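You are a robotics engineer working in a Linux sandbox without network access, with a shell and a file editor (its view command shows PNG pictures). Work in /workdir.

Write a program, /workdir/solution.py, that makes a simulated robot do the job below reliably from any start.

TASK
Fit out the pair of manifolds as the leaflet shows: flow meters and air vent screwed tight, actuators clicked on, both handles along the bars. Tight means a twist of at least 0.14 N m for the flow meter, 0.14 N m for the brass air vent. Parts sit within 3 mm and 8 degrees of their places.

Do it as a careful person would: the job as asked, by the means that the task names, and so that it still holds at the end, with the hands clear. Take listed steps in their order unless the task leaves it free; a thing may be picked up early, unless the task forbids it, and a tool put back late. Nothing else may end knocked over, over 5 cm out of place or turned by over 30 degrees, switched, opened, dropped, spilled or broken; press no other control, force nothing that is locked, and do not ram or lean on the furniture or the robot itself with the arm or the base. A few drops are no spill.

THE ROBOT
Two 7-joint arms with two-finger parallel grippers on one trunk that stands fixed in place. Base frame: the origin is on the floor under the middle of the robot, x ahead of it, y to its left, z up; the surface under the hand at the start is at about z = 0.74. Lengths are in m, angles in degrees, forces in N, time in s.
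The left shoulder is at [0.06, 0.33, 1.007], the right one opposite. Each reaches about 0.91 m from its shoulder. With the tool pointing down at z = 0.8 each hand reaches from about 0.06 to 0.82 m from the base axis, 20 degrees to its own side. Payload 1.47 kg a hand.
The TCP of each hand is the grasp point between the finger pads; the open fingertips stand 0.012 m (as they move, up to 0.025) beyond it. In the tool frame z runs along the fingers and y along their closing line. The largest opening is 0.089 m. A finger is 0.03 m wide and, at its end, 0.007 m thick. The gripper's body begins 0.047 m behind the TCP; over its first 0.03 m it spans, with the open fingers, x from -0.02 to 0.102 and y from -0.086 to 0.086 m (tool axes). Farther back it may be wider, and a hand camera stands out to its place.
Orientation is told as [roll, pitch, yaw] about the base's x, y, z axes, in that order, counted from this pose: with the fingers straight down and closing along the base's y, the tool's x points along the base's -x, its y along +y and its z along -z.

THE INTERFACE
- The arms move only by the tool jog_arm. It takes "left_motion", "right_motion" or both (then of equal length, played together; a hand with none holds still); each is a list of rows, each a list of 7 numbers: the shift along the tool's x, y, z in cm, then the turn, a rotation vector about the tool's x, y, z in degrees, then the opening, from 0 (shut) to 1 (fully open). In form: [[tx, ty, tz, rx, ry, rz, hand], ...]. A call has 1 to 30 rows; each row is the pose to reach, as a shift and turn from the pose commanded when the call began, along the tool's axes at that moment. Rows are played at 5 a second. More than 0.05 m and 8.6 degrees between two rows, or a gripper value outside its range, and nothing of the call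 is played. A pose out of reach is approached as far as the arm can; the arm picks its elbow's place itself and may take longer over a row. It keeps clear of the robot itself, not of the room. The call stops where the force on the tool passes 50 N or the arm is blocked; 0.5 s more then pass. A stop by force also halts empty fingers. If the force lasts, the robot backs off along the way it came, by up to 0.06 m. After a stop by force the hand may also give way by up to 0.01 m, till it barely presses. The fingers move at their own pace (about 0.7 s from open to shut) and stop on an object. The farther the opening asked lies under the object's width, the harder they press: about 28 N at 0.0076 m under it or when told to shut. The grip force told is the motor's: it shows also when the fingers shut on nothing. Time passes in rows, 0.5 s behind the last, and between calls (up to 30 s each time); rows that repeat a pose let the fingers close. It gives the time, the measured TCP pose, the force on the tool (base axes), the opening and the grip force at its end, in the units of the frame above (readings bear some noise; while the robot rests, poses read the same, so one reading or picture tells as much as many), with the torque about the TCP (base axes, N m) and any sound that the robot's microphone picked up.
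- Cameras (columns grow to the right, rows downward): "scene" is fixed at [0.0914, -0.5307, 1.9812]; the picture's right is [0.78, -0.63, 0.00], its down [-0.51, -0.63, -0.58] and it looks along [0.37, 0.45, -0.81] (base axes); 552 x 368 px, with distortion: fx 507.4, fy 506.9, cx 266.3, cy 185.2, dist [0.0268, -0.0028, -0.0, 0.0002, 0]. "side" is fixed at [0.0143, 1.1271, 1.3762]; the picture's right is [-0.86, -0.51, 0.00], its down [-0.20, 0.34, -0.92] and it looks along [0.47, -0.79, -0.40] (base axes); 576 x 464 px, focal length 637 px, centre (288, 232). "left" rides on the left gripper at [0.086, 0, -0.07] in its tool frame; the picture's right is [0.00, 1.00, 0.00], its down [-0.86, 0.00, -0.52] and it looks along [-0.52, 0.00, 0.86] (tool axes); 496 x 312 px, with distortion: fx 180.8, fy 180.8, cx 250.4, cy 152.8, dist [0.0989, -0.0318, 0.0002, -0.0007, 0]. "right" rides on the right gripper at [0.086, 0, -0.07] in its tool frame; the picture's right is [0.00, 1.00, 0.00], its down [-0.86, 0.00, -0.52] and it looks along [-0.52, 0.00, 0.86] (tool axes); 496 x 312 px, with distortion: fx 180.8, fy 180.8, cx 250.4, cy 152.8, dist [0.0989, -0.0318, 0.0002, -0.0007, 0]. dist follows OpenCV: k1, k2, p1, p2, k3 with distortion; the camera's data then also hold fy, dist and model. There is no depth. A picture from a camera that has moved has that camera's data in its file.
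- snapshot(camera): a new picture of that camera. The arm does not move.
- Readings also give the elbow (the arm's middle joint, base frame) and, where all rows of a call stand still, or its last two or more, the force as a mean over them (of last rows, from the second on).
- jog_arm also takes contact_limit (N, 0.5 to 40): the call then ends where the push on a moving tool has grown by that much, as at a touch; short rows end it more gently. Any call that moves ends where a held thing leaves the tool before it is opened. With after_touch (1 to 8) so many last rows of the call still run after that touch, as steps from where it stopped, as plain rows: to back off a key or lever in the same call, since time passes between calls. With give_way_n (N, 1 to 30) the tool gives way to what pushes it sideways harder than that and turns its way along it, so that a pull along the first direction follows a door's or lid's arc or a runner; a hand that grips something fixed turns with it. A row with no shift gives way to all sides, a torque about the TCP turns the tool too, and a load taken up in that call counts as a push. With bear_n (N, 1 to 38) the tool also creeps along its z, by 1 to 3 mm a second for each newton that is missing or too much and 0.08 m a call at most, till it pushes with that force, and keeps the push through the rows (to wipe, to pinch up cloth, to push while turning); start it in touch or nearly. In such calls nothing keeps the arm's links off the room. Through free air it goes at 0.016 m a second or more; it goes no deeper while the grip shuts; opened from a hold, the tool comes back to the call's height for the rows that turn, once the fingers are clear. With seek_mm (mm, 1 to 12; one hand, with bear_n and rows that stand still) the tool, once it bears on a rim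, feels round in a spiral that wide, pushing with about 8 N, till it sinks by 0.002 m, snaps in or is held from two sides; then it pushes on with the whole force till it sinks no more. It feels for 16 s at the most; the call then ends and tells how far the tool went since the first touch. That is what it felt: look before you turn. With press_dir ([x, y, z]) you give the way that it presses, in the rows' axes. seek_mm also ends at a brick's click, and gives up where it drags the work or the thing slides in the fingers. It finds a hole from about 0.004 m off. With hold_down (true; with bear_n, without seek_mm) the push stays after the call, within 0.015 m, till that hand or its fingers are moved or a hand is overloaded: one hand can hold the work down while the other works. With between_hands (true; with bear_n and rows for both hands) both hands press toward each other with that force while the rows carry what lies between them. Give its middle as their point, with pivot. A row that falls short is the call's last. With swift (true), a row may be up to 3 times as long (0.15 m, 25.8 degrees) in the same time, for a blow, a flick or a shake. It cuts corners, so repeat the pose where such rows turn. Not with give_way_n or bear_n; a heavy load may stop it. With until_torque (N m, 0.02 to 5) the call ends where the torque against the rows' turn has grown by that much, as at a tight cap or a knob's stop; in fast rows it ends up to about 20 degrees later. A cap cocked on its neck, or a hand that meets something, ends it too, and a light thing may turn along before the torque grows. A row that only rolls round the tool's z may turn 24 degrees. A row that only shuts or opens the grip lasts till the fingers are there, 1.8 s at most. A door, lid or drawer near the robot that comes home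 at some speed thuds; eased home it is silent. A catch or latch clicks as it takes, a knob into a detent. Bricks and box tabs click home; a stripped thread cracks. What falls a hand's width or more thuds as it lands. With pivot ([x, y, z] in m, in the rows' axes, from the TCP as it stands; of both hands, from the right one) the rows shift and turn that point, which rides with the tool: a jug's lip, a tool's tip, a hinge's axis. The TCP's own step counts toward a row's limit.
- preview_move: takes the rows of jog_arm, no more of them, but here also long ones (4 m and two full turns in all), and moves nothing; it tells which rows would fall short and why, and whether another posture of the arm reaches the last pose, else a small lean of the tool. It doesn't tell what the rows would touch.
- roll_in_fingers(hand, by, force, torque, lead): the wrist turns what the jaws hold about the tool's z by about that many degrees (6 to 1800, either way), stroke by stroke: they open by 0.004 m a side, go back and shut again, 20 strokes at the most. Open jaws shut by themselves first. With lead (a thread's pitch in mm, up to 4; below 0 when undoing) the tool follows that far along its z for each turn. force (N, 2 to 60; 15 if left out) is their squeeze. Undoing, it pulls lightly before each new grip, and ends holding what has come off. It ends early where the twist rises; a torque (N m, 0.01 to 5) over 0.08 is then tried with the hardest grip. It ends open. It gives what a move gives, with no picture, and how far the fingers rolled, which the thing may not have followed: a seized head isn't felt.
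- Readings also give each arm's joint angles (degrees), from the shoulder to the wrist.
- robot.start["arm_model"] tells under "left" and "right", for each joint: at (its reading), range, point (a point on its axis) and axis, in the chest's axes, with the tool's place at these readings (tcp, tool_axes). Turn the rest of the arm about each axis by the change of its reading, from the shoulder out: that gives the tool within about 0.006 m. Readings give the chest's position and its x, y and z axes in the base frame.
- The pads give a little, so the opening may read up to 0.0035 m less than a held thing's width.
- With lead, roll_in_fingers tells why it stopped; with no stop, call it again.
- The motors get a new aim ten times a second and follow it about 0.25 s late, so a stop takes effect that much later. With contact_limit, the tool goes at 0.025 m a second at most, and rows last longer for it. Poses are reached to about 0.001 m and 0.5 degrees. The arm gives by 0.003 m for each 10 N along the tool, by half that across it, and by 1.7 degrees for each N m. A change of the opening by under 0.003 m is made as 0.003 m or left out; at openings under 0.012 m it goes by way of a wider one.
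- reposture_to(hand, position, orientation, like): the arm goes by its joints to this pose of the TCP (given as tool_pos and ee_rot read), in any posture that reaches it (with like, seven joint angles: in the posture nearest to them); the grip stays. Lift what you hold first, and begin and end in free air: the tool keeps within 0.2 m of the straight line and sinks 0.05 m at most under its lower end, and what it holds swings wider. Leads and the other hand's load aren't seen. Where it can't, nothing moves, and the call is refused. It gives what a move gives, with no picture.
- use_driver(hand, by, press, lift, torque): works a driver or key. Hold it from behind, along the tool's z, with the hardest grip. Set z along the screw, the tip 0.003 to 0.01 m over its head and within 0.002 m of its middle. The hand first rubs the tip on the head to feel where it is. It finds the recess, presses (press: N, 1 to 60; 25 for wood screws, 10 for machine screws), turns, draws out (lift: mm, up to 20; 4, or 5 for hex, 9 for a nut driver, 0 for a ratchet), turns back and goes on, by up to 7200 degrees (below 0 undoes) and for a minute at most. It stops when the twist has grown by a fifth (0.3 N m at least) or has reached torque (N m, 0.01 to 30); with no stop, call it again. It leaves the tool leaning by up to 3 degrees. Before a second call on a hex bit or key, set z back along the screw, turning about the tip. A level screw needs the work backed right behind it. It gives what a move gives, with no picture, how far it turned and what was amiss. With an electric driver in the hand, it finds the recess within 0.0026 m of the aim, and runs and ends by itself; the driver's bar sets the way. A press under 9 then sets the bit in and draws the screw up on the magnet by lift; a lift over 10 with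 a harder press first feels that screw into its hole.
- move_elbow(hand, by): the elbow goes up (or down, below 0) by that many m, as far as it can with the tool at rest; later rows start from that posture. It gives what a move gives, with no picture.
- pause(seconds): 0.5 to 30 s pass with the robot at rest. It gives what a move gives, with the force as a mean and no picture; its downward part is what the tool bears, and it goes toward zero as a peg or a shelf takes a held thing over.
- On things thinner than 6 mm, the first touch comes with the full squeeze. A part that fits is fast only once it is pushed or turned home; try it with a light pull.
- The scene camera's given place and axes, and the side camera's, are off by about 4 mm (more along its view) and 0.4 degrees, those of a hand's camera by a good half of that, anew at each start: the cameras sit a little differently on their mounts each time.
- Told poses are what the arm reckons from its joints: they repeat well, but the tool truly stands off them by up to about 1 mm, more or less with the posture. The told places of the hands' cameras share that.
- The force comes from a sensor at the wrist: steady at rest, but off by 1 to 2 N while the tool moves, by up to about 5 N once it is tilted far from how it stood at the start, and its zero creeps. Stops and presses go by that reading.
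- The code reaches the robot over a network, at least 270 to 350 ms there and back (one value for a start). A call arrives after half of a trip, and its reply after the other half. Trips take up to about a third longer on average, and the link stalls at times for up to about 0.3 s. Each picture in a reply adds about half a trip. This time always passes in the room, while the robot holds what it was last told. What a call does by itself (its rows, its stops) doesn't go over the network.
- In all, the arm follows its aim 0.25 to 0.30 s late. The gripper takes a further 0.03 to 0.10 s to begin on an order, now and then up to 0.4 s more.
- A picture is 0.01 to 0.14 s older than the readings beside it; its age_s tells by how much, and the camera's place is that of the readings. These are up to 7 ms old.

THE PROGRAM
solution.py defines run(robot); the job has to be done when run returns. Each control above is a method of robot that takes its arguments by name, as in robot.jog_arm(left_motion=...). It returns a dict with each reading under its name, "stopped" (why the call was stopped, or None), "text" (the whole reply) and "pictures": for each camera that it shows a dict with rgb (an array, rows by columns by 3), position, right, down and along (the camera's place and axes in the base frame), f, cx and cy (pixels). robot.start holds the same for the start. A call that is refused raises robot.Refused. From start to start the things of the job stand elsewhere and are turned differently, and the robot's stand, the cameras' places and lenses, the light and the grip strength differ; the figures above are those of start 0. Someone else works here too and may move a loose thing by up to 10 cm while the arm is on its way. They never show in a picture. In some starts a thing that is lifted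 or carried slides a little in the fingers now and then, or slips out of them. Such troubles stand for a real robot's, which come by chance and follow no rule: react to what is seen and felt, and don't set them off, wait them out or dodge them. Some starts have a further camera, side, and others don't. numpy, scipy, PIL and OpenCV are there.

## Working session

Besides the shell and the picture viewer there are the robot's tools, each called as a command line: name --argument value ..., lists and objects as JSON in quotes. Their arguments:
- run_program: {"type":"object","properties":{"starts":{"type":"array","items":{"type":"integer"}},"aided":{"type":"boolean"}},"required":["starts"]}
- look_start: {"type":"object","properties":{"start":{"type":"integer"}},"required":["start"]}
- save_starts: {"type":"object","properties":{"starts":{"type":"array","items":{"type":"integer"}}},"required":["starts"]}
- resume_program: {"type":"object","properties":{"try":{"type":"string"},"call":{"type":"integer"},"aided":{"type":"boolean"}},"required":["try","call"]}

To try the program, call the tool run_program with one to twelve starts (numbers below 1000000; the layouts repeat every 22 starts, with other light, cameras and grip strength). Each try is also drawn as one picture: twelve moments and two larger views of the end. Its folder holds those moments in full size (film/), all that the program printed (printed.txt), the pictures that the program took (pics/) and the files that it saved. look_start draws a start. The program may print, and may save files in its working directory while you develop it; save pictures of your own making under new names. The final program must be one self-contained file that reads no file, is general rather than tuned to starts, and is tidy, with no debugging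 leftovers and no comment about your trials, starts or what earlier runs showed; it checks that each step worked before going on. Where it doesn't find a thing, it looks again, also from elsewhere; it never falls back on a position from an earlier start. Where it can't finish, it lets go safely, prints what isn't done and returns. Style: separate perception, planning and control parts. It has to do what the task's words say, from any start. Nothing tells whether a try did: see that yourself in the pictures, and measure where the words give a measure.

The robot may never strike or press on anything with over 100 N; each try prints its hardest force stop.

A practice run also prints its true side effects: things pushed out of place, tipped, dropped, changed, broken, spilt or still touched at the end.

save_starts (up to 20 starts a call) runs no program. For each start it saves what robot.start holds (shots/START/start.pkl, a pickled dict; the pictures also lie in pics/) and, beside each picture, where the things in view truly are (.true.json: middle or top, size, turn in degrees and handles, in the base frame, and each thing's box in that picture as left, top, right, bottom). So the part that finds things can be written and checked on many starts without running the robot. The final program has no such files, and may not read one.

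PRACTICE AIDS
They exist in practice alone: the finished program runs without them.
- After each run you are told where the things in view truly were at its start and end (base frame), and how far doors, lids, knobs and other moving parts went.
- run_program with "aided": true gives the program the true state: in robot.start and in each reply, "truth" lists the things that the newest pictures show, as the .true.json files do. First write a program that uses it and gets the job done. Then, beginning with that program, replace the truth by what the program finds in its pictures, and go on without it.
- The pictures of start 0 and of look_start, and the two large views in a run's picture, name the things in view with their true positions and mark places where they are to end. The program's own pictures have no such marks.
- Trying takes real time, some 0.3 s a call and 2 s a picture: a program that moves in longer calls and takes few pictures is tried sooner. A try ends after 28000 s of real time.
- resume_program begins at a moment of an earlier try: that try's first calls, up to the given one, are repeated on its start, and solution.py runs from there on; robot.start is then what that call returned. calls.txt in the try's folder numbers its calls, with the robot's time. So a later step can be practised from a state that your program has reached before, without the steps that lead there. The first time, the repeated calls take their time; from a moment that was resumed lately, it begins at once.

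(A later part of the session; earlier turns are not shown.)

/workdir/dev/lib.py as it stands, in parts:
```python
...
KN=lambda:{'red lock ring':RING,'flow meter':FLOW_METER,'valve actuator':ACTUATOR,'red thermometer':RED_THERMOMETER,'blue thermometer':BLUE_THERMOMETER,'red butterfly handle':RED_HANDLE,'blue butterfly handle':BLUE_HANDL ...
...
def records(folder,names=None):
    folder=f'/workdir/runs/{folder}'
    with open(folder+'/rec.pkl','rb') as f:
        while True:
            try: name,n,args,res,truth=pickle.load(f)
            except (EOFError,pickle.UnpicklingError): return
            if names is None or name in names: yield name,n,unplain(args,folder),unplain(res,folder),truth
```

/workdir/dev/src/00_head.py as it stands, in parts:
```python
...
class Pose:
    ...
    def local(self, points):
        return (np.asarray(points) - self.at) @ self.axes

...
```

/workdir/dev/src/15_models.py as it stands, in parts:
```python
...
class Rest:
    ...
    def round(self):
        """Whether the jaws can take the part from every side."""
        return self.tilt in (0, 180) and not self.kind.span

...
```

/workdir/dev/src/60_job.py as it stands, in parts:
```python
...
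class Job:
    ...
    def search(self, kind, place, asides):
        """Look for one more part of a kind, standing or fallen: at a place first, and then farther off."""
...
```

```bash
cd /workdir && cat dev/spy.py dev/plain.py dev/lib.py dev/build.py dev/ed.py dev/sh.sh dev/brief.py; cat /tmp/s2.py; cat /tmp/u1.py; cat /tmp/u2.py
```

```text
_S = {'n': RESUME['n'] if RESUME else 0, 't': 0, 'truth': [], 'depth': 0, 'job': None, 'real': _time.time()}
_log = open('log.txt', 'w', buffering=1); _rec = open('rec.pkl', 'wb')
def _say(*a): print(' ' * _S['depth'] + ' '.join(str(x) for x in a), file=_log)
def _mm(v, d=1): return '[' + ' '.join(f'{x*1000:.{d}f}' for x in np.ravel(v)) + ']'
def _att(p):
    s, h = swing_and_heading(p.axes); return f'h{h:.0f} l{np.linalg.norm(s):.0f}'
_call = Link.call
def _spy_call(self, control, **kw):
    try: r = _call(self, control, **kw)
    except Mishap as e: _say('REFUSED', control, e); raise
    _S['n'] += 1; _S['t'] = self.readings['time']
    if control == 'snapshot':
        _S['truth'] = r.get('truth', []); _say(f"#{_S['n']} snapshot {kw['camera']}"); return r
    h = kw.get('hand') or ('left' if 'left_motion' in kw else 'right'); L = self.readings
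    rows = kw.get(h + '_motion', [])
    ex = [l for l in r['text'].split('\n') if not l.startswith(('left_', 'right_', 'chest', 'time', 'stops so far')) and 'joints allow' not in l]
    ex = ' | '.join(ex).split('; the commanded')[0].replace('the force on the tool changed by as much as was asked', 'TOUCH').replace('the torque grew by the amount asked', 'TORQUE')
    T = Pose(np.array(L[h + '_tool_pos']), Rotation.from_euler('xyz', L[h + '_ee_rot'], degrees=True).as_matrix() @ TOOL_DOWN)
    _say(f"#{_S['n']} t{L['time']:.0f} {h[0]} {control[:3]}{len(rows)}", *[f'{k[:3]}={v}' for k, v in kw.items() if k in ('contact_limit', 'until_torque', 'bear_n')], _mm(T.at), _att(T),
         'F', L[h + '_ft_force'], 'Tz', L[h + '_wrist_torque'][2], f"o{L[h + '_opening']*1000:.1f}", 'J' + ','.join(f'{q:.0f}' for q in L[h + '_joint angles']) if control != 'jog_arm' or len(rows) > 5 else '', ex[:200])
    if 'heard' in ex and 'snap' not in ex: print('HEARD', _S['n'], ex[:80])
    return r
Link.call = _spy_call
_vinit = View.__init__
def _spy_view(self, picture, opening, calibration):
    _vinit(self, picture, opening, calibration)
    self._pic = {k: v for k, v in picture.items() if k != 'rgb'}; self._opening = opening
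View.__init__ = _spy_view
_look = Arm.look
def _spy_look(self):
    v = _look(self); v._file = f"{_S['n']:03d}_{self.hand}.png"; return v
Arm.look = _spy_look
_TN = {'lock ring': 'red lock ring', 'actuator': 'valve actuator', 'red handle': 'red butterfly handle', 'blue handle': 'blue butterfly handle'}
def _true(kind, pose):
    ts = [t for t in _S['truth'] if t['name'] == _TN.get(kind.name, kind.name)]
    if not ts: return ''
    mid = pose.apply([0, 0, kind.points[:, 2].max() / 2])
    t = min(ts, key=lambda t: np.linalg.norm(t['centre'] - mid))
    return f"true-est {_mm([*(t['centre'] - mid)[:2], t['foot_top_z'][0] - pose.apply(kind.points)[:, 2].min()])} tilt {t['tilt']}/{pose.tilt:.1f} yaw {t['yaw']:.0f}/{pose.yaw:.0f}"
_refine = refine
def refine(*a, **k):
    r = _refine(*a, **k); _S['share'] = r[1]; return r
def _record(name, describe, owner=None):
    f = getattr(owner, name) if owner else globals()[name]
    def g(*a, **k):
        before = plain(a); t = _time.process_time(); r = f(*a, **k)
        _pk.dump((name, _S['n'], before, plain(r), _S['truth']), _rec); _rec.flush()
        _say('*', name, describe(r, *a), f'({_time.process_time() - t:.1f}s)')
        return r
    if owner: setattr(owner, name, g)
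    else: globals()[name] = g
def _d(a, b): return f'd{_mm(b.at - a.at, 2)} r{np.round(turn_vector(b.axes @ a.axes.T), 1)}'
_record('sight_resting', lambda r, v, p, o: f"{p.kind.name} {_d(p.pose, r) if r else None} sh{_S['share']:.2f} {_true(p.kind, r or p.pose)}")
_record('sight_slot', lambda r, v, s, sl, *c: f"{_d(s.manifold @ sl.place, r @ sl.place)} sh{_S['share']:.2f}")
_record('is_there', lambda r, v, p, o: f"{r} {_true(p.kind, p.pose)}")
_record('calibrate', lambda r, V, p: f"{_mm(r[0].at)} yaw {r[0].yaw:.2f} sh{r[1]:.2f} mount {np.round(V[-1].calibration.mount / MOUNT_UNITS, 2)}")
_record('update', lambda r, s, v: f"missing { {k.name: s.missing(k) for k in KINDS if s.missing(k)} } rack {s.rack and _mm(s.rack.at, 0)}", Scene)
def _trace(owner, name, describe=lambda *a: '', result=None):
    f = getattr(owner, name)
    def g(self, *a, **k):
        if not result: _say('>', name, describe(*a))
        _S['depth'] += 1; t = _time.process_time()
        try: r = f(self, *a, **k)
        except Mishap as e: _say('!', name, e); raise
        finally: _S['depth'] -= 1
        if result: _say('*', name, result(r), f'({_time.process_time() - t:.1f}s)')
        return r
    setattr(owner, name, g)
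for _n in ('take', 'seat', 'screw', 'click', 'park', 'set_down', 'search'): _trace(Job, _n)
_trace(Arm, 'snug')
_sink = Arm.sink
def _spy_sink(self, slot, place):
    _say('> sink', _true(slot.kind, self.tool @ self.load.pose)); n = _S['n']; r = _sink(self, slot, place)
    _say('* sink', r, f"{(self.tool.apply(self.load.pose.at)[2] - place.at[2] - slot.rest)*1000:.1f}", 'seeks', _S.pop('seeks', 0)); return r
Arm.sink = _spy_sink
_seek = Arm.seek
def _spy_seek(self, f): _S['seeks'] = _S.get('seeks', 0) + 1; return _seek(self, f)
Arm.seek = _spy_seek
_trace(Planner, 'fetch', result=lambda f: f"{f.hand} {f.part.kind.name} {_mm(f.part.pose.at)} tilt{f.part.pose.tilt:.0f} lean{f.grip.lean} spin{f.grip.spin} rise{f.grip.rise*1000:.0f} shift{f.grip.shift*1000:.0f} back{f.back*1000:.0f}" + ' STAGE' * (f.slot is None))
_trace(Planner, 'stance', result=lambda r: f"{r[0]} {_att(r[1])} sweep{r[2]}")
_fill = Job.fill
def _spy_fill(self, slot):
    _say(f"===== {slot.name} n{_S['n']} t{_S['t']:.0f} real{_time.time() - _S['real']:.0f}")
    st = {'model': {k: _S['start'][k] for k in ('arm_model', 'chest position', 'chest axes')}, 'n': _S['n'], 'scene': plain(self.scene), 'busy': self.busy,
          'slots': [(s.done, self.scene.fitted.index(s.part) if s.part else None) for s in self.slots],
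          'arms': {h: (a.calibration.mount, a.calibration.table, a.width, None) for h, a in self.arms.items()}}
    _pk.dump(st, open(f"state_{_S['n']}.pkl", 'wb'))
    return _fill(self, slot)
Job.fill = _spy_fill
if RESUME:
    def _restore(self):
        self.scene = unplain(RESUME['scene']); self.busy = RESUME['busy']
        for s, (done, k) in zip(self.slots, RESUME['slots']): s.done, s.part = done, None if k is None else self.scene.fitted[k]
        for h, (m, t, w, l) in RESUME['arms'].items():
            a = self.arms[h]; a.calibration.mount, a.calibration.table, a.width, a.load = m, t, w, unplain(l)
        self.planner = Planner(self.scene, {h: a.reach for h, a in self.arms.items()})
    Job.find_manifold = _restore
    _linit = Link.__init__
    def _spy_linit(self, robot):
        _linit(self, robot); self.readings.update(RESUME['model'])
        if 'left_tool_pos' not in self.readings: self.readings.update(robot.pause(seconds=0.5)); _S['n'] += 1
    Link.__init__ = _spy_linit
if ONLY:
    _leaflet = leaflet
    _work = Job.work
    def _spy_work(self):
        fm = self.find_manifold
        def g(): fm(); self.slots = [s for s in self.slots if any(o in s.name for o in ONLY)]
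        self.find_manifold = g; return _work(self)
    Job.work = _spy_work
_run = run
def run(robot):
    _S['start'] = RESUME['model'] if RESUME else robot.start
    try: _run(robot)
    finally: print(f"calls {_S['n']} sim {_S['t']:.0f} s real {_time.time() - _S['real']:.0f} s cpu {_time.process_time():.0f} s")


# ---------------------------------------------------------------- dev only
import pickle as _pk, time as _time, os as _os
def plain(x):
    if isinstance(x, Pose): return ('~pose', x.at, x.axes)
    if isinstance(x, Kind): return ('~kind', x.name)
    if isinstance(x, Part): return ('~part', x.kind.name, plain(x.pose), x.range, x.seen)
    if isinstance(x, Slot): return ('~slot', x.name)
    if isinstance(x, View): return ('~view', x._pic, x._file, x._opening, x.calibration.mount.copy(), x.calibration.table)
    if isinstance(x, Scene): return ('~scene', plain(x.manifold), plain(x.rack), plain(x.loose), plain(x.fitted), x.looks, plain(list(x.fallen)))
    if isinstance(x, Body):
        for n, s in _SOLIDS().items():
            if x.solids is s: return ('~body', n, plain(x.pose))
        return None
    if isinstance(x, (list, tuple)): return [plain(y) for y in x]
    if isinstance(x, dict): return {k: plain(y) for k, y in x.items()}
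    return x
def _SOLIDS(): return {'M': MANIFOLD, 'L': LEAFLET_STAND, 'R': RACK, **{k.name: k.solids for k in KINDS}}
@lru_cache(maxsize=None)
def _pictures(folder):
    import glob, json
    return {(tuple(j['position']), j.get('age_s')): f[:-4] + 'png' for f in glob.glob(folder + '/pics/*.json') if 'true' not in f for j in [json.load(open(f))]}
def _picture_file(folder, pic): return _pictures(folder)[(tuple(float(p) for p in pic['position']), pic.get('age_s'))]
def unplain(x, folder=''):
    u = lambda y: unplain(y, folder)
    K = {k.name: k for k in KINDS}
    if isinstance(x, tuple):
        t = x[0]
        if t == '~pose': return Pose(x[1], x[2])
        if t == '~kind': return K[x[1]]
        if t == '~part': return Part(K[x[1]], u(x[2]), x[3], x[4])
        if t == '~slot': return [s for s in leaflet() if s.name == x[1]][0]
        if t == '~body': return Body(_SOLIDS()[x[1]], u(x[2]))
        if t == '~scene':
            s = Scene(u(x[1])); s.rack, s.loose, s.fitted, s.looks = u(x[2]), u(x[3]), u(x[4]), x[5]; s.fallen = set(u(x[6])) if len(x) > 6 else set(); return s
        if t == '~view':
            v = View({**x[1], 'rgb': cv2.imread(_picture_file(folder, x[1]))[..., ::-1]}, x[3], Calibration(x[4], x[5])); v._file, v._pic, v._opening = x[2], x[1], x[3]; return v
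    if isinstance(x, list): return [u(y) for y in x]
    if isinstance(x, dict): return {k: u(y) for k, y in x.items()}
    return x
import sys,pickle,glob,time,os
exec(''.join(open(f).read() for f in sorted(glob.glob('/workdir/dev/src/*.py'))))
def tool_of(r,h): return Pose(np.array(r[h+'_tool_pos']),Rotation.from_euler('xyz',r[h+'_ee_rot'],degrees=True).as_matrix()@TOOL_DOWN)
def survey(start):
    data,o=pickle.load(open(glob.glob(f'/workdir/runs/01[23]_start{start}/survey.pkl')[0],'rb'))
    C={'left':Calibration(),'right':Calibration()}
    V={'left':[],'right':[]}; truth={}
    for h,p,r in data:
        V[h].append(View(p,0.0887,C[h]))
        for t in r['truth']: truth[(t['name'],tuple(t['centre']))]=t
    for h in V: C[h].table=table_colour(V[h][:1])
    f=f'/tmp/cal{start}.pkl'; M=None
    if os.path.exists(f):
        at,ax,C['left'].mount,C['right'].mount=pickle.load(open(f,'rb')); M=Pose(at,ax)
    return V,list(truth.values()),M
def draw(v,bodies,sc=3,all_edges=False,col=(0,255,0)):
    im=cv2.resize((255*(v.image/255)**0.75).astype(np.uint8)[...,::-1],None,fx=sc,fy=sc,interpolation=cv2.INTER_CUBIC)
    for b in bodies:
        if all_edges:
            import copy
            S=[copy.copy(s) for s in b.solids]
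            for s in S: s.edges='tsb' if isinstance(s,Tube) else 'a'
            b=Body(S,b.pose)
        p,_=b.outline(v.eye,max(0.001,2*v.pixel_size(b.pose.at))); p=b.pose.apply(p); p=p[v.inside(v.project(p))]
        for q in (v.project(p)+0.5)*sc-0.5: cv2.circle(im,(int(round(q[0])),int(round(q[1]))),1,col,-1)
    return im
KN=lambda:{'red lock ring':RING,'flow meter':FLOW_METER,'valve actuator':ACTUATOR,'red thermometer':RED_THERMOMETER,'blue thermometer':BLUE_THERMOMETER,'red butterfly handle':RED_HANDLE,'blue butterfly handle':BLUE_HANDLE}
def true_parts(T):
    K=KN()
    P=[(K[t['name']],Pose.upright(*t['centre'][:2],t['foot_top_z'][0],t['yaw'])) for t in T if t['name'] in K]
    b=np.array([t['centre'] for t in T if t['name']=='blue thermometer'][0]); r=np.array([t['centre'] for t in T if t['name']=='red thermometer'][0])
    fm=np.mean([t['centre'] for t in T if t['name']=='flow meter'],0)
    RP=Pose.upright(*((b+r)/2)[:2],TABLE_Z,bearing((b+r)/2-fm))
    P.append((VENT,RP@Pose.upright(0.07,0,0.0105)))
    return P,RP@Pose.upright(-0.035,0,0)
def crop(v,point,half,bodies=(),size=300,all_edges=False):
    c=v.project(point); r=half/v.pixel_size(point); sc=size/(2*r)
    A=np.array([[sc,0,size/2-sc*c[0]],[0,sc,size/2-sc*c[1]]])
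    im=cv2.warpAffine((255*(v.image/255)**0.75).astype(np.uint8)[...,::-1],A,(size,size),flags=cv2.INTER_CUBIC)
    import copy
    for b in bodies:
        if all_edges:
            S=[copy.copy(s) for s in b.solids]
            for s in S: s.edges=('tsbi' if s.bore else 'tsb') if isinstance(s,Tube) else 'a'
            b=Body(S,b.pose)
        p,_=b.outline(v.eye,0.002); p=b.pose.apply(p)
        for q in v.project(p)*sc+A[:,2]: cv2.circle(im,(int(round(q[0])),int(round(q[1]))),1,(0,255,0),-1)
    return im
def sheet(ims,cols,name='v/a.png'):
    ims=list(ims)
    while len(ims)%cols: ims.append(np.zeros_like(ims[0]))
    cv2.imwrite(name,np.vstack([np.hstack(ims[i:i+cols]) for i in range(0,len(ims),cols)]))
exec(open('/workdir/dev/plain.py').read())
def records(folder,names=None):
    folder=f'/workdir/runs/{folder}'
    with open(folder+'/rec.pkl','rb') as f:
        while True:
            try: name,n,args,res,truth=pickle.load(f)
            except (EOFError,pickle.UnpicklingError): return
            if names is None or name in names: yield name,n,unplain(args,folder),unplain(res,folder),truth
"""build.py final | dev [state.pkl] [only=a,b] [extra=file]"""
import sys,glob,base64
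src=''.join(open(f).read() for f in sorted(glob.glob('/workdir/dev/src/*.py')))
if sys.argv[1]!='final':
    st=[a for a in sys.argv[2:] if a.endswith('.pkl')]; only=[a[5:].split(',') for a in sys.argv[2:] if a.startswith('only=')]
    src+=open('/workdir/dev/plain.py').read()
    src+='import base64\nRESUME = '+(f'_pk.loads(base64.b64decode({base64.b64encode(open(st[0],"rb").read())!r}))' if st else 'None')+f'\nONLY = {only[0] if only else None}\n'
    src+=open('/workdir/dev/spy.py').read()
    for a in sys.argv[2:]:
        if a.startswith('extra='): src+=open(a[6:]).read()
open('/workdir/solution.py','w').write(src); compile(src,'solution.py','exec'); print(len(src.split('\n')),'lines')
D='/workdir/dev/src/'
def sub(f,a,b):
    s=open(D+f).read(); assert s.count(a)==1,(f,s.count(a),a); open(D+f,'w').write(s.replace(a,b))
def between(f,a,b,new):
    s=open(D+f).read(); assert s.count(a)==1,(f,s.count(a),a); i=s.index(a); j=s.index(b,i) if b else len(s); open(D+f,'w').write(s[:i]+new+s[j:])
S () 
{ 
    awk -v a="$2" -v b="$3" '{ if (match($0,/#[0-9]+/)) n=substr($0,RSTART+1,RLENGTH-1)+0; if (n>=a && n<=b) print }' runs/$1/log.txt | cut -c1-${4:-170} | sed 's/stopped in row \([0-9]*\) ([a-z]* hand):/r\1/'
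}
import sys,re,glob
for run in [r for a in sys.argv[1:] for r in sorted(glob.glob(f'/workdir/runs/{a}*'))]:
    line='## '+run.split('/')[-1]
    for l in open(f'{run}/log.txt'):
        s=l.strip()
        if s.startswith('====='):
            m=re.match(r'===== (.*) n(\d+) t(\d+)',s); n=m[1].split(); line+=f' | {n[0][0]}{n[1][0]}{n[-1][-1] if n[-1].isdigit() else ""}#{m[2]}'
        elif s.startswith('* fetch'):
            m=re.search(r'fetch (.).* tilt(\S+) lean(\S+) spin(\S+) rise(\S+) shift(\S+) back(\S+)',s); f=f' {m[1]}{m[3]}'+'b'*(m[7]!='0')+f'T{m[2]}'*(int(m[2])>5)+'STAGE'*('STAGE' in s)
            line+=f if not line.endswith(f) else '.'
        elif s.startswith('* sink'):
            w=s.split(); line+=f" {w[3]}"+'s'*int(w[5])+'!'*(w[2]=='False')
        elif s.startswith('> snug'): line+='~'
        elif s.startswith('> search'): line+=' SEARCH'
        elif s.startswith('> set_down'): line+=' SETDOWN'
        elif 'heard: snap' in s: line+=' c%.0f'%float(re.search(r'F \[.*?, .*?, (\S+)\]',s)[1])
        elif s.startswith('! '): line+=' !'+s[2:70]
    print(line)
exec(open('/workdir/dev/lib.py').read())
D=pickle.load(open('/tmp/held.pkl','rb')); K={k.name:k for k in KINDS}
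def sight(view,kind,pose,others):
    frame=Pose(pose.apply([0,0,np.mean(kind.band)]),turn('z',swing_and_heading(view.tool.axes)[1]))
    res=[]
    for drop in np.arange(0,21,2.5):
        p,sh=refine([view],Body(kind.solids,pose.raised(-drop*MM)),frame.raised(-drop*MM),(0.5,0.5,2,0.01,1,0.01),others,(3,2,1.5))
        res.append((sh-0.004*drop,sh,p))
    _,sh,p=max(res,key=lambda r:r[0]); return p,sh,res[0][1]
by={}
for run,n,v,S,kn,p,tr in D:
    v=unplain(v,'/workdir/runs/'+run); S=unplain(S); p=unplain(p); t=time.time()
    q,sh,sh0=sight(v,K[kn],p,S.bodies()); dz=(q.at-p.at)[2]*1000
    e=None if tr is None else dz-tr[2]*1000
    by.setdefault(kn,[]).append((dz,e,sh))
    if e is None and abs(dz)>1.5 or e is not None and (abs(e)>1.3 or abs(tr[2])>0.002) or sh<0.5: print(run,n,kn,'dz %.1f'%dz,'true',None if tr is None else np.round(tr[2:]*1000,1),'sh %.2f sh0 %.2f'%(sh,sh0),'%.1fs'%(time.time()-t))
for k,r in by.items():
    e=[x[1] for x in r if x[1] is not None]; print(k,len(r),'err med %.2f mad %.2f'%(np.median(e),np.median(np.abs(e-np.median(e)))) if e else np.round([x[0] for x in r],1),'share',np.round(np.percentile([x[2] for x in r],[0,20,50]),2))
exec(open('/workdir/dev/lib.py').read())
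run=sys.argv[1]; ns=eval(sys.argv[2]); ims=[]
for name,n,a,r,T in records(run,['update']):
    if n in ns:
        S,v=a; S.update(v)
        im=draw(v,[p.body for p in S.loose]+S.furniture()[2:],sc=float(sys.argv[3]) if len(sys.argv)>3 else 1.5); cv2.putText(im,str(n),(5,20),0,0.7,(0,255,255),2); ims.append(im)
        print(n,[(p.kind.name,np.round(p.pose.at*1000).astype(int).tolist(),round(p.pose.tilt)) for p in S.loose if np.linalg.norm(p.pose.at-v.eye)<0.42])
sheet(ims,2)
exec(open('/workdir/dev/lib.py').read())
K=KN(); rows={}; ims=[]
for run in sorted(glob.glob('/workdir/runs/023*')):
    run=run.split('/')[-1]; R=list(records(run,['update'])); rack=R[3][2][0].rack
    for name,n,a,r,T in R[:12]:
        S,v=a; S.rack=rack
        P=[Part(K[t['name']],Pose.upright(*t['centre'][:2],t['foot_top_z'][0],t['yaw'])) for t in T if t['name'] in K and t['tilt']<4 and t['foot_top_z'][0]<0.76]
        for p in P:
            if np.linalg.norm(p.middle-v.eye)>SIGHT: continue
            others=S.furniture()+[q.body for q in S.fitted+P if q is not p]
            sk=Sketch(v,others); m0=sk.judge(p.kind,p.pose)
            if m0.shown<0.8: continue
            m=sk.judge(p.kind,sk.slide(p.kind,p.pose,8*MM))
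            pose,sh=refine([v],Body(p.kind.solids,m.pose),Pose(m.pose.apply(p.kind.mark)),(4,4,.1,.1,.1,8 if p.kind.period==180 else .1),others)
            bl=sk.blobs(p.kind.colour); d=min([np.linalg.norm(b-v.project(p.middle))*v.pixel_size(p.middle)*1000 for b in bl],default=99)
            row=(m.agreement,m.novelty,m.spill,sh,np.linalg.norm((m.pose.at-p.pose.at)[:2])*1000,np.linalg.norm((pose.at-p.pose.at)[:2])*1000,d)
            rows.setdefault(p.kind.name.split()[-1],[]).append(row)
            if m.agreement<0.45 or m.novelty<0.12 or m.spill>0.25 or sh<0.45 or d>25:
                if len(ims)<24:
                    im=crop(v,p.middle,0.04,[],240); c=v.colours; cm=np.dstack([c['pale'],c['brass'],c[p.kind.colour]])*255; v2=View.__new__(View); v2.__dict__.update(v.__dict__); v2.image=cm[...,::-1]
                    ims+=[im,crop(v2,p.middle,0.04,[Body(p.kind.solids,pose)],240)]; print(run,n,p.kind.name,np.round(row,2))
for k,r in rows.items():
    r=np.array(r); print(k,len(r),'fail agree/nov/spill/share/blob',(r[:,0]<.45).sum(),(r[:,1]<.12).sum(),(r[:,2]>.25).sum(),(r[:,3]<.45).sum(),(r[:,6]>25).sum(),'p10',np.round(np.percentile(r,10,0),2),'p90',np.round(np.percentile(r,90,0),2))
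sheet(ims,6)
```

```bash
cd /workdir && python dev/brief.py 023; for s in 22 27 36 40 42; do echo "== $s"; cat runs/023_start$s/printed.txt | head -20; done; ls runs/023_start22 | head -50 | tr '\n' ' '
```

```text
## 023_start22 | fm1#33 l20 -0.6~ | fm2#99 r20. !take the flow meter has shifted in the fingers SETDOWN SEARCH | fm2#154 r20. -0.7s~ | fm3#227 r20 !take the flow meter has shifted in the fingers SETDOWN !set_down the right arm does not reach its goal SETDOWN !set_down the right arm does not reach its goal SETDOWN !set_down the right arm does not reach its goal
## 023_start23 | fm1#33 r30 -0.4s~ | fm2#104 r20 -0.4~ | fm3#176 r20 -0.2s~ | fm4#247 SEARCH r10 -0.1s~ | av#322 r20 0.1~ | lr4#390 l20 0.1 | lr3#412 l20 -0.7 | lr2#431 l40b 0.3 | lr1#453 l55b 0.6 | a44#476 l0 -0.8 c22 | a33#508 l0 -0.5 c28 | a22#540 l0 -0.7 c29 | a11#571 l-10 0.7 c26 | bt#604 r0 0.4s | rt#627 r10 0.5 | bh#648 l0 -0.0s | rh#670 l0 -0.3s
## 023_start24 | fm1#33 r30 0.4~ | fm2#103 r20 0.3~ | fm3#176 r20 0.0~~~~~ | fm4#310 r10 0.2~ | av#378 r0 -0.4s~ | lr4#446 l20 -1.2s | lr3#468 l20 -0.0s! -0.2s | lr2#496 l30b 0.2s | lr1#520 l60b 0.5s | a44#543 l0 -0.3 c23 | a33#575 l0 0.2s c28 | a22#607 l0 -0.2 c20 | a11#636 l0 0.0 c26 | bt#666 r0 0.5 | rt#687 r0 0.8 | bh#707 l10 0.4s | rh#729 l0 -0.2s
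## 023_start27 | fm1#32 l20. 7.4sss! 7.1s! !seat the flow meter has shifted in the fingers SETDOWN !set_down the flow meter slipped out of the fingers SEARCH | fm1#104 r30. !seat the right arm stopped in row 19 (right hand): the force on the  SETDOWN SEARCH | fm1#131 r30 !seat the right arm stopped in row 11 (right hand): the force on the  SETDOWN SEARCH | fm1#181 SEARCH r30 !seat the right arm does not reach its goal SETDOWN SEARCH | fm1#258 SEARCH | fm1#372 SEARCH | fm2#491 SEARCH | fm2#607 SEARCH !fetch there is no way to take the flow meter | fm2#712 !fetch there is no way to take the flow meter | fm2#712 !fetch there is no way to take the flow meter | fm2#712 !fetch there is no way to take the flow meter | fm2#712 !fetch there is no way to take the flow meter | fm3#712 !fetch there is no way to take the flow meter | fm3#712 !fetch there is no way to take the flow meter | fm3#712 !fetch there is no way to take the flow meter | fm3#712 !fetch there is no way to take the flow meter | fm3#712 !fetch there is no way to take the flow meter | fm3#712 !fetch there is no way to take the flow meter | fm4#712 !fetch there is no way to take the flow meter | fm4#712 !fetch there is no way to take the flow meter | fm4#712 !fetch there is no way to take the flow meter | fm4#712 !fetch there is no way to take the flow meter | fm4#712 !fetch there is no way to take the flow meter | fm4#712 !fetch there is no way to take the flow meter | av#712 r0 1.1s~ | a44#781 l0 !take the fingers missed the actuator | a44#792 l0 -0.0 c30 | a33#822 l0 -0.0 c21 | a22#852 l0 -0.0 c32 | a11#883 l0 0.3s c28 | bt#914 r0 0.2 | rt#935 r0 0.2 | bh#955 l20 4.4s! 0.1s | rh#985 l0 -0.1
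## 023_start36 | fm1#32 l10 0.2~ | fm2#99 l10 0.1~ | fm3#167 r30 -4.4! -6.2! !seat the flow meter 3 does not go in SETDOWN SEARCH | fm3#201 l10 -0.3~ | fm4#271 r20 0.6~ | av#347 r10. -3.9! -4.1! !seat the air vent does not go in SETDOWN SEARCH | av#379 r10 0.5~ | lr4#444 l10 0.3 | lr3#466 l10 -1.9 | lr2#486 l40b 0.3 | lr1#509 l-5 -0.0s | a44#531 l0 -0.2 c20 | a33#560 l0 10.4ss! 10.1s! !seat the left arm does not reach its goal SETDOWN SEARCH | a33#594 l0 -0.3 c30 | a22#625 l0 0.2 c21 | a11#654 l0 0.0 c22 | bt#683 r0 0.3s | rt#704 r10 0.3 | bh#724 l10 !seat the blue handle slipped out of the fingers SEARCH | bh#774 SEARCH l0 14.2s! 13.8s! !seat the blue handle does not go in SETDOWN SEARCH | bh#913 SEARCH l0 13.8s! 14.0s! !seat the blue handle does not go in SETDOWN SEARCH | bh#990 l0 14.1s! 13.6s! !seat the blue handle does not go in SETDOWN SEARCH | bh#1026 l0 SEARCH l0 !take the blue handle slipped out of the fingers SEARCH | bh#1062 l0 0.3s !seat the blue handle slipped out of the fingers SEARCH | rh#1118 l0 0.0s
## 023_start38 | fm1#33 r30 -0.3~ | fm2#106 r20 1.0~ | fm3#180 r20 0.0~ | fm4#248 r10 0.1~ | av#315 r40 -0.1~ | lr4#383 l20 0.0 | lr3#404 l20 0.2 | lr2#423 l10 -0.0 | lr1#442 l10 0.3 | a44#462 l0 -0.1 c26 | a33#495 l0 -0.0 c27 | a22#526 l0 -0.0 c33 | a11#558 l-7.5 -0.4 c21 | bt#590 r40 0.6 | rt#611 r30 0.6 | bh#631 l0 -0.0s | rh#653 l0 0.4
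## 023_start40 | fm1#32 r10 0.0~ | fm2#102 r10 -0.1s! !seat the right arm does not reach its goal SETDOWN SEARCH | fm2#164 r10 -0.4s~ | fm3#233 r0 -0.1~ | fm4#302 SEARCH !fetch there is no way to take the flow meter | fm4#374 !fetch there is no way to take the flow meter | fm4#374 !fetch there is no way to take the flow meter | fm4#374 !fetch there is no way to take the flow meter | fm4#374 !fetch there is no way to take the flow meter | fm4#374 !fetch there is no way to take the flow meter | av#374 r0 0.2s! -0.1~ | lr3#452 l10 0.1 | lr2#472 l20 0.1 | lr1#492 l40b 0.2s | a44#516 l0 !take the fingers missed the actuator | a44#526 l0 -0.3 c23 | a33#555 l0 -0.3 c25 | a22#586 l0 -0.3 c16 | a11#614 l0 -0.3 c27 | bt#644 r0 0.7s | rt#665 r0 0.2s | bh#686 l0 0.1s | rh#708 l0 0.1s
## 023_start42 | fm1#34 l10. 0.1~ | fm2#105 r20. r20. r20. | fm2#120 r20. r20. r20. | fm2#132 r20. r20 -0.0~ | fm3#204 r20. r20. r20. | fm3#220 r20. r20. r20. | fm3#232 r20. r20. r20. | fm3#244 r20. r20. r20. | fm3#256 r20. r20. r20. | fm3#268 r20. r20. r20. | fm4#280 r10. -0.6s! !seat the right arm does not reach its goal SETDOWN SEARCH | fm4#315 r10. -3.9! -3.8! !seat the flow meter 4 does not go in SETDOWN SEARCH | fm4#347 r10 SEARCH r10 SEARCH | fm4#472 SEARCH | fm4#589 SEARCH r10 SEARCH | fm4#716 SEARCH | av#830 r0 -0.3~ | lr2#895 l10 0.2s | lr1#916 l10 0.2 | a44#937 l0 -0.1 c18 | a33#966 l0 -0.3 c23 | a22#997 l0 0.0 c29 | a11#1028 l0 -0.2 c31 | bt#1059 r0 0.3 | rt#1079 !fetch there is no way to take the red thermometer | rt#1079 !fetch there is no way to take the red thermometer | rt#1079 !fetch there is no way to take the red thermometer | rt#1079 !fetch there is no way to take the red thermometer | rt#1079 !fetch there is no way to take the red thermometer | rt#1079 !fetch there is no way to take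 the red thermometer | bh#1079 l0 0.0 | rh#1099 l0 -0.1
== 22
Trouble: the flow meter has shifted in the fingers
A look is left out: there is no room to look from
Trouble: the flow meter has shifted in the fingers
Trouble: the right arm does not reach its goal
Trouble: the right arm does not reach its goal
Trouble: the right arm does not reach its goal
Stopped: a part cannot be put down
Not done: flow meter 3, flow meter 4, air vent, lock ring 4, lock ring 3, lock ring 2, lock ring 1, actuator 4, actuator 3, actuator 2, actuator 1, blue thermometer, red thermometer, blue handle, red handle
calls 247 sim 556 s real 558 s cpu 34 s
== 27
Trouble: the flow meter has shifted in the fingers
Trouble: the flow meter slipped out of the fingers
A look is left out: there is no room to look from
Trouble: the right arm stopped in row 19 (right hand): the force on the tool passed its limit at 50 N (the readings are from after the stop); the commanded pose is now the measured one
Trouble: the right arm stopped in row 11 (right hand): the force on the tool passed its limit at 50 N (the readings are from after the stop); the commanded pose is now the measured one
A look is left out: there is no room to look from
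Trouble: the right arm does not reach its goal
A look is left out: there is no room to look from
A look is left out: there is no room to look from
Trouble: no flow meter is to be seen
A look is left out: there is no room to look from
Trouble: no flow meter is to be seen
A look is left out: there is no room to look from
Trouble: no flow meter is to be seen
A look is left out: there is no room to look from
Trouble: there is no way to take the flow meter
Trouble: there is no way to take the flow meter
Trouble: there is no way to take the flow meter
Trouble: there is no way to take the flow meter
Trouble: there is no way to take the flow meter
== 36
Trouble: the flow meter 3 does not go in
Trouble: the air vent does not go in
Trouble: the left arm does not reach its goal
A look is left out: there is no room to look from
HEARD 738 heard: thud | stopped in row 4 (left hand): the held thing left the tool
Trouble: the blue handle slipped out of the fingers
A look is left out: there is no room to look from
A look is left out: there is no room to look from
Trouble: the blue handle does not go in
A look is left out: there is no room to look from
A look is left out: there is no room to look from
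Trouble: the blue handle does not go in
Trouble: the blue handle does not go in
Trouble: the blue handle slipped out of the fingers
Trouble: the blue handle slipped out of the fingers
A look is left out: there is no room to look from
Not done: blue handle
calls 1140 sim 2432 s real 2482 s cpu 122 s
== 40
Trouble: the right arm does not reach its goal
A look is left out: there is no room to look from
A look is left out: there is no room to look from
Trouble: there is no way to take the flow meter
Trouble: there is no way to take the flow meter
Trouble: there is no way to take the flow meter
Trouble: there is no way to take the flow meter
Trouble: there is no way to take the flow meter
Trouble: there is no way to take the flow meter
Trouble: the fingers missed the actuator
Not done: flow meter 4, lock ring 4
calls 730 sim 1561 s real 1577 s cpu 82 s
== 42
Trouble: the flow meter is not where it seems to be
Trouble: the flow meter is not where it seems to be
Trouble: the flow meter is not where it seems to be
Trouble: the flow meter is not where it seems to be
Trouble: the flow meter is not where it seems to be
Trouble: the flow meter is not where it seems to be
Trouble: the flow meter is not where it seems to be
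Trouble: the flow meter is not where it seems to be
Trouble: the right arm does not reach its goal
A look is left out: there is no room to look from
Trouble: the flow meter 4 does not go in
A look is left out: there is no room to look from
A look is left out: there is no room to look from
A look is left out: there is no room to look from
Trouble: no flow meter is to be seen
A look is left out: there is no room to look from
Trouble: no flow meter is to be seen
A look is left out: there is no room to look from
Trouble: no flow meter is to be seen
A look is left out: there is no room to look from
calls.txt film film.png log.txt pics printed.txt rec.pkl solution.py state_154.pkl state_227.pkl state_33.pkl state_99.pkl 
```

```bash
cd /workdir && . dev/sh.sh; S 023_start40 114 126 260; echo; S 023_start27 46 66 260; grep -h "> sink" runs/023_start36/log.txt | sed -n '12,22p'; grep -h "bear" runs/023*/log.txt | sed 's/.* o[0-9.]* //' | sed 's/[0-9.]\+/N/g' | sort | uniq -c
```

```text
 #114 t270 r jog12 [654.4 4.8 923.4] h45 l10 F [-0.2, 0.7, -0.3] Tz -0.01 o24.8 J19,38,14,74,-7,59,-13 
 #115 t271 r jog1 [654.5 4.3 923.1] h45 l10 F [-0.2, 0.4, -0.4] Tz -0.02 o24.8  
 #116 snapshot right
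 * sight_slot d[-0.24 0.51 0.00] r[-0. -0.  0.] sh0.93 (0.0s)
 > sink true-est [0.4 0.5 0.1] tilt 0/0.4 yaw -3/60
 #117 t273 r jog1 [654.7 5.3 907.7] h45 l9 F [-0.1, 0.2, -0.6] Tz 0.0 o24.8  
 #118 t277 r jog17 con=3.0 [655.0 5.3 894.8] h45 l9 F [-0.3, 0.6, -0.4] Tz -0.01 o24.8 J20,40,13,76,-8,56,-12 r14 TOUCH
 #119 t295 r jog2 bea=8.0 [654.0 4.3 891.1] h44 l11 F [0.0, 3.5, 6.4] Tz -0.05 o24.8  the right tool went since the first touch: [-0.0003, -0.0004, -0.0002]
 #120 t296 r jog1 [654.0 4.3 891.1] h44 l11 F [5.3, 6.6, -3.7] Tz -0.05 o24.8  
 * sink False -0.1 seeks 1
 #121 t297 r jog3 [653.0 0.8 922.1] h44 l10 F [-0.2, 0.8, -0.9] Tz 0.0 o24.8  
 #122 t299 r jog6 [654.1 4.6 891.2] h44 l10 F [-1.2, 0.4, -0.5] Tz 0.0 o24.8 J19,39,13,78,-7,54,-12 
 #123 t301 r jog3 [653.9 4.5 922.5] h44 l10 F [-0.2, 0.1, -0.4] Tz -0.01 o24.8  
 ! seat the right arm does not reach its goal
> set_down 
 #124 t306 r jog14 [512.2 -529.9 880.5] h-24 l10 F [0.1, 0.7, -0.4] Tz -0.02 o24.8 J-12,5,-12,130,2,35,-1 
 #125 t307 r jog1 [510.1 -529.0 880.3] h-24 l10 F [-0.2, 0.4, -0.4] Tz -0.01 o24.8  
 #126 t311 r jog13 con=7.0 [510.1 -529.2 804.5] h-24 l10 F [-0.2, 0.7, 0.3] Tz -0.01 o24.8 J-13,14,-10,132,6,24,-4 

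 #46 t104 l jog1 [654.0 165.3 923.2] h0 l20 F [-0.4, 0.2, -0.3] Tz -0.01 o24.6  
 #47 snapshot left
 * sight_slot d[0.18 -0.56 -0.00] r[ 0. -0.  0.] sh0.92 (0.0s)
 > sink true-est [-0.0 0.8 -7.5] tilt 0/0.2 yaw -56/45
 #48 t106 l jog1 [654.5 165.0 908.7] h0 l20 F [-0.3, 0.1, -0.3] Tz -0.01 o24.6  
 #49 t108 l jog17 con=3.0 [654.4 164.9 900.2] h0 l20 F [-0.4, 0.1, 0.4] Tz -0.01 o24.6 J7,20,10,109,-17,33,29 r8 TOUCH
 #50 t112 l jog2 bea=8.0 [654.0 165.0 900.2] h-0 l21 F [0.2, -0.7, 0.9] Tz -0.02 o24.6  the left tool went since the first touch: [-0.0004, 0.0001, 0.0] | r2 it sank and bears again, or is held from two sides
 #51 t120 l jog2 bea=8.0 [653.3 164.9 900.1] h0 l22 F [0.9, -0.1, -0.1] Tz -0.03 o24.6  the left tool went since the first touch: [-0.0005, 0.0, -0.0001] | r2 it sank and bears again, or is held from two sides
 #52 t128 l jog2 bea=8.0 [652.9 165.0 899.9] h-0 l23 F [-0.3, 0.2, 0.5] Tz -0.03 o24.6  the left tool went since the first touch: [-0.0004, 0.0001, -0.0001] | r2 it sank and bears again, or is held from two sides
 * sink False 7.4 seeks 3
 #53 t131 l jog2 [653.3 165.1 922.2] h-0 l23 F [-0.4, 0.4, -0.2] Tz -0.02 o24.6  
 #54 t132 l jog1 [654.0 166.2 923.6] h0 l20 F [0.0, 0.5, -0.3] Tz -0.03 o24.6  
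 #55 snapshot left
 * sight_slot d[0.15 -0.57 -0.00] r[ 0. -0.  0.] sh0.89 (0.0s)
 > sink true-est [-0.0 0.8 -7.9] tilt 3/0.1 yaw -56/45
 #56 t134 l jog1 [655.0 164.9 909.9] h0 l20 F [0.3, 0.1, 0.2] Tz 0.0 o24.6  
 #57 t137 l jog18 con=3.0 [655.0 164.8 903.8] h0 l20 F [1.1, -0.1, 0.2] Tz -0.02 o24.6 J8,20,10,108,-16,33,29 r8 TOUCH
 #58 t154 l jog2 bea=8.0 [653.9 165.0 899.8] h-1 l21 F [4.3, -2.0, 5.8] Tz 0.01 o24.6  the left tool went since the first touch: [-0.0002, 0.0001, -0.0003]
 #59 t155 l jog1 [653.9 165.0 899.8] h-1 l21 F [10.1, -4.0, -5.1] Tz -0.01 o24.6  
 * sink False 7.1 seeks 1
 #60 t157 l jog2 [652.5 165.0 902.2] h-1 l19 F [23.0, -9.2, -32.3] Tz 0.0 o24.6  
 #61 t158 l jog1 [652.0 165.1 902.3] h-1 l21 F [16.1, -6.9, -28.3] Tz -0.01 o24.6  
 #62 t159 l jog2 [650.0 165.1 915.5] h-2 l20 F [0.1, -0.6, 1.2] Tz -0.01 o15.6  r2 the force on the tool passed its limit at 50 N (the readings are from after the stop)
 #63 t161 l jog4 [650.1 165.1 915.5] h-2 l20 F [0.1, -0.1, 2.3] Tz -0.01 o15.6  
 ! seat the flow meter has shifted in the fingers
> set_down 
 #64 t163 l jog7 [581.7 250.6 906.2] h4 l20 F [-0.3, 0.3, 0.1] Tz -0.02 o0.0 J1,4,8,130,-10,27,21 r4 the held thing left the tool
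 #65 t165 l jog4 [581.8 250.5 906.3] h4 l20 F [-0.2, 0.2, 0.0] Tz -0.01 o0.0  
 ! set_down the flow meter slipped out of the fingers
> search 
 #66 t166 l jog3 [557.5 253.7 946.9] h-8 l28 F [-0.1, 0.2, 0.1] Tz -0.02 o0.0  
 > sink true-est [-0.2 0.4 0.3] tilt 0/0.3 yaw -104/15
 > sink true-est [0.9 1.6 0.3] tilt 0/0.2 yaw -37/60
 > sink true-est [0.2 0.5 -0.1] tilt 0/0.1 yaw -90/-30
 > sink true-est [0.5 0.3 -5.2] tilt 0/0.2 yaw -177/-75
 > sink true-est [0.2 0.0 -8.4] tilt 1/0.2 yaw -177/-75
 > sink true-est [-0.8 0.7 0.3] tilt 0/0.1 yaw -174/-60
 > sink true-est [-0.8 0.8 -0.0] tilt 0/0.2 yaw -138/-75
 > sink true-est [-0.5 1.2 -0.2] tilt 1/0.3 yaw -139/-75
 > sink true-est [0.7 0.0 0.0] tilt 0/0.2 yaw -88/0
 > sink true-est [-0.4 -0.0 -0.9] tilt 1/0.1 yaw -95/0
 > sink true-est [-1.8 -0.7 -0.1] tilt 91/0.0 yaw -93/90
     10  the left tool went since the first touch: [-N, -N, -N] | stopped in row N (left hand): it sank and bears again, or is held from two sides
      4  the left tool went since the first touch: [-N, N, -N] | stopped in row N (left hand): it sank and bears again, or is held from two sides
      6  the left tool went since the first touch: [-N, N, N] | stopped in row N (left hand): it sank and bears again, or is held from two sides
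      2  the left tool went since the first touch: [N, -N, -N] | stopped in row N (left hand): it sank and bears again, or is held from two sides
      1  the left tool went since the first touch: [N, N, -N] | stopped in row N (left hand): it sank and bears again, or is held from two sides
      6  the right tool went since the first touch: [-N, -N, -N] | stopped in row N (right hand): it sank and bears again, or is held from two sides
      3  the right tool went since the first touch: [-N, -N, N] | stopped in row N (right hand): it sank and bears again, or is held from two sides
      2  the right tool went since the first touch: [-N, N, -N] | stopped in row N (right hand): it sank and bears again, or is held from two sides
```

```bash
cd /workdir && grep -h "sight_resting" runs/023*/log.txt | python3 -c "
import sys,re,collections,numpy as np
d=collections.defaultdict(list)
for l in sys.stdin:
    m=re.search(r'sight_resting (.*?) d\[(.*?)\].* sh(\S+)',l); d[m[1].split()[-1]].append((float(m[3]),np.hypot(*map(float,m[2].split()[:2]))))
for k,v in d.items():
    v=np.array(v); print(k,len(v),np.sort(v[:,0])[:9],np.round(np.percentile(v[:,1],[50,90,100]),1))
"
cat > /tmp/r1.py <<'E'
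exec(open('/workdir/dev/lib.py').read())
for run in sorted(glob.glob('/workdir/runs/023*')):
    run=run.split('/')[-1]; R=[]
    for x in records(run,['update']):
        R.append(x)
        if len(R)>7: break
    rack=R[3][2][0].rack; T={(t['name'],tuple(t['centre'])):t for r in R[:6] for t in r[4]}.values()
    print(run,np.round(rack.at*1000),round(rack.yaw),[ (t['name'][0],*np.round(rack.local(t['centre'])[:2]*1000).astype(int).tolist()) for t in T if t['name'] in('flow meter','red thermometer','blue thermometer')], [r[2][0].rack is not None for r in R[:4]])
    print([ (t['name'],np.round(t['centre'],3).tolist(),t['size']) for t in T if t['name'] not in KN()][:5]) if run.endswith('22') else 0
E
OMP_NUM_THREADS=1 python /tmp/r1.py
```

```text
meter 33 [0.47 0.62 0.66 0.68 0.69 0.69 0.7  0.7  0.72] [0.4 0.7 2.8]
vent 8 [0.37 0.74 0.75 0.77 0.78 0.83 0.86 0.93] [0.2 0.4 0.6]
ring 21 [0.69 0.74 0.75 0.76 0.77 0.77 0.79 0.79 0.8 ] [0.4 0.7 1.1]
actuator 31 [0.   0.   0.08 0.1  0.6  0.66 0.67 0.69 0.69] [0.4 0.6 0.7]
thermometer 13 [0.73 0.73 0.79 0.8  0.84 0.85 0.88 0.9  0.91] [0.2 0.4 1.2]
handle 19 [0.17 0.2  0.24 0.27 0.27 0.51 0.65 0.68 0.69] [0.5 1.3 1.6]
023_start22 [ 635. -299.  740.] 174 [('r', -36, 37), ('b', -35, -33), ('f', 99, -34), ('f', 34, -34), ('f', 100, 36), ('f', 35, 36)] [False, True, True, True]
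[]
023_start23 [ 708. -332.  740.] 23 [('r', 35, -35), ('b', 34, 34), ('f', -100, 35), ('f', -35, 35), ('f', -100, -35), ('f', -35, -36)] [False, True, True, True]
023_start24 [ 645. -300.  740.] 6 [('r', 34, -36), ('b', 34, 33), ('f', -100, 34), ('f', -35, 33), ('f', -101, -36), ('f', -35, -36)] [False, True, True, True]
023_start27 [ 644. -274.  740.] 174 [('r', -34, 35), ('b', -34, -35), ('f', 101, -35), ('f', 36, -35), ('f', 101, 35), ('f', 37, 35)] [False, True, True, True]
023_start36 [ 596. -232.  740.] 177 [('r', -34, 35), ('b', -34, -34), ('f', 101, -35), ('f', 36, -34), ('f', 101, 36), ('f', 36, 35)] [False, False, True, True]
023_start38 [ 801. -334.  740.] 1 [('r', 34, -35), ('b', 35, 35), ('f', -100, 35), ('f', -35, 35), ('f', -101, -35), ('f', -36, -35)] [False, True, True, True]
023_start40 [ 561. -399.  740.] 163 [('r', -35, 35), ('b', -35, -35), ('f', 100, -35), ('f', 35, -35), ('f', 100, 35), ('f', 36, 35)] [False, False, True, True]
023_start42 [ 571. -300.  740.] 167 [('r', -33, 35), ('b', -34, -35), ('f', 101, -36), ('f', 36, -35), ('f', 102, 34), ('f', 37, 35)] [False, False, True, True]
```

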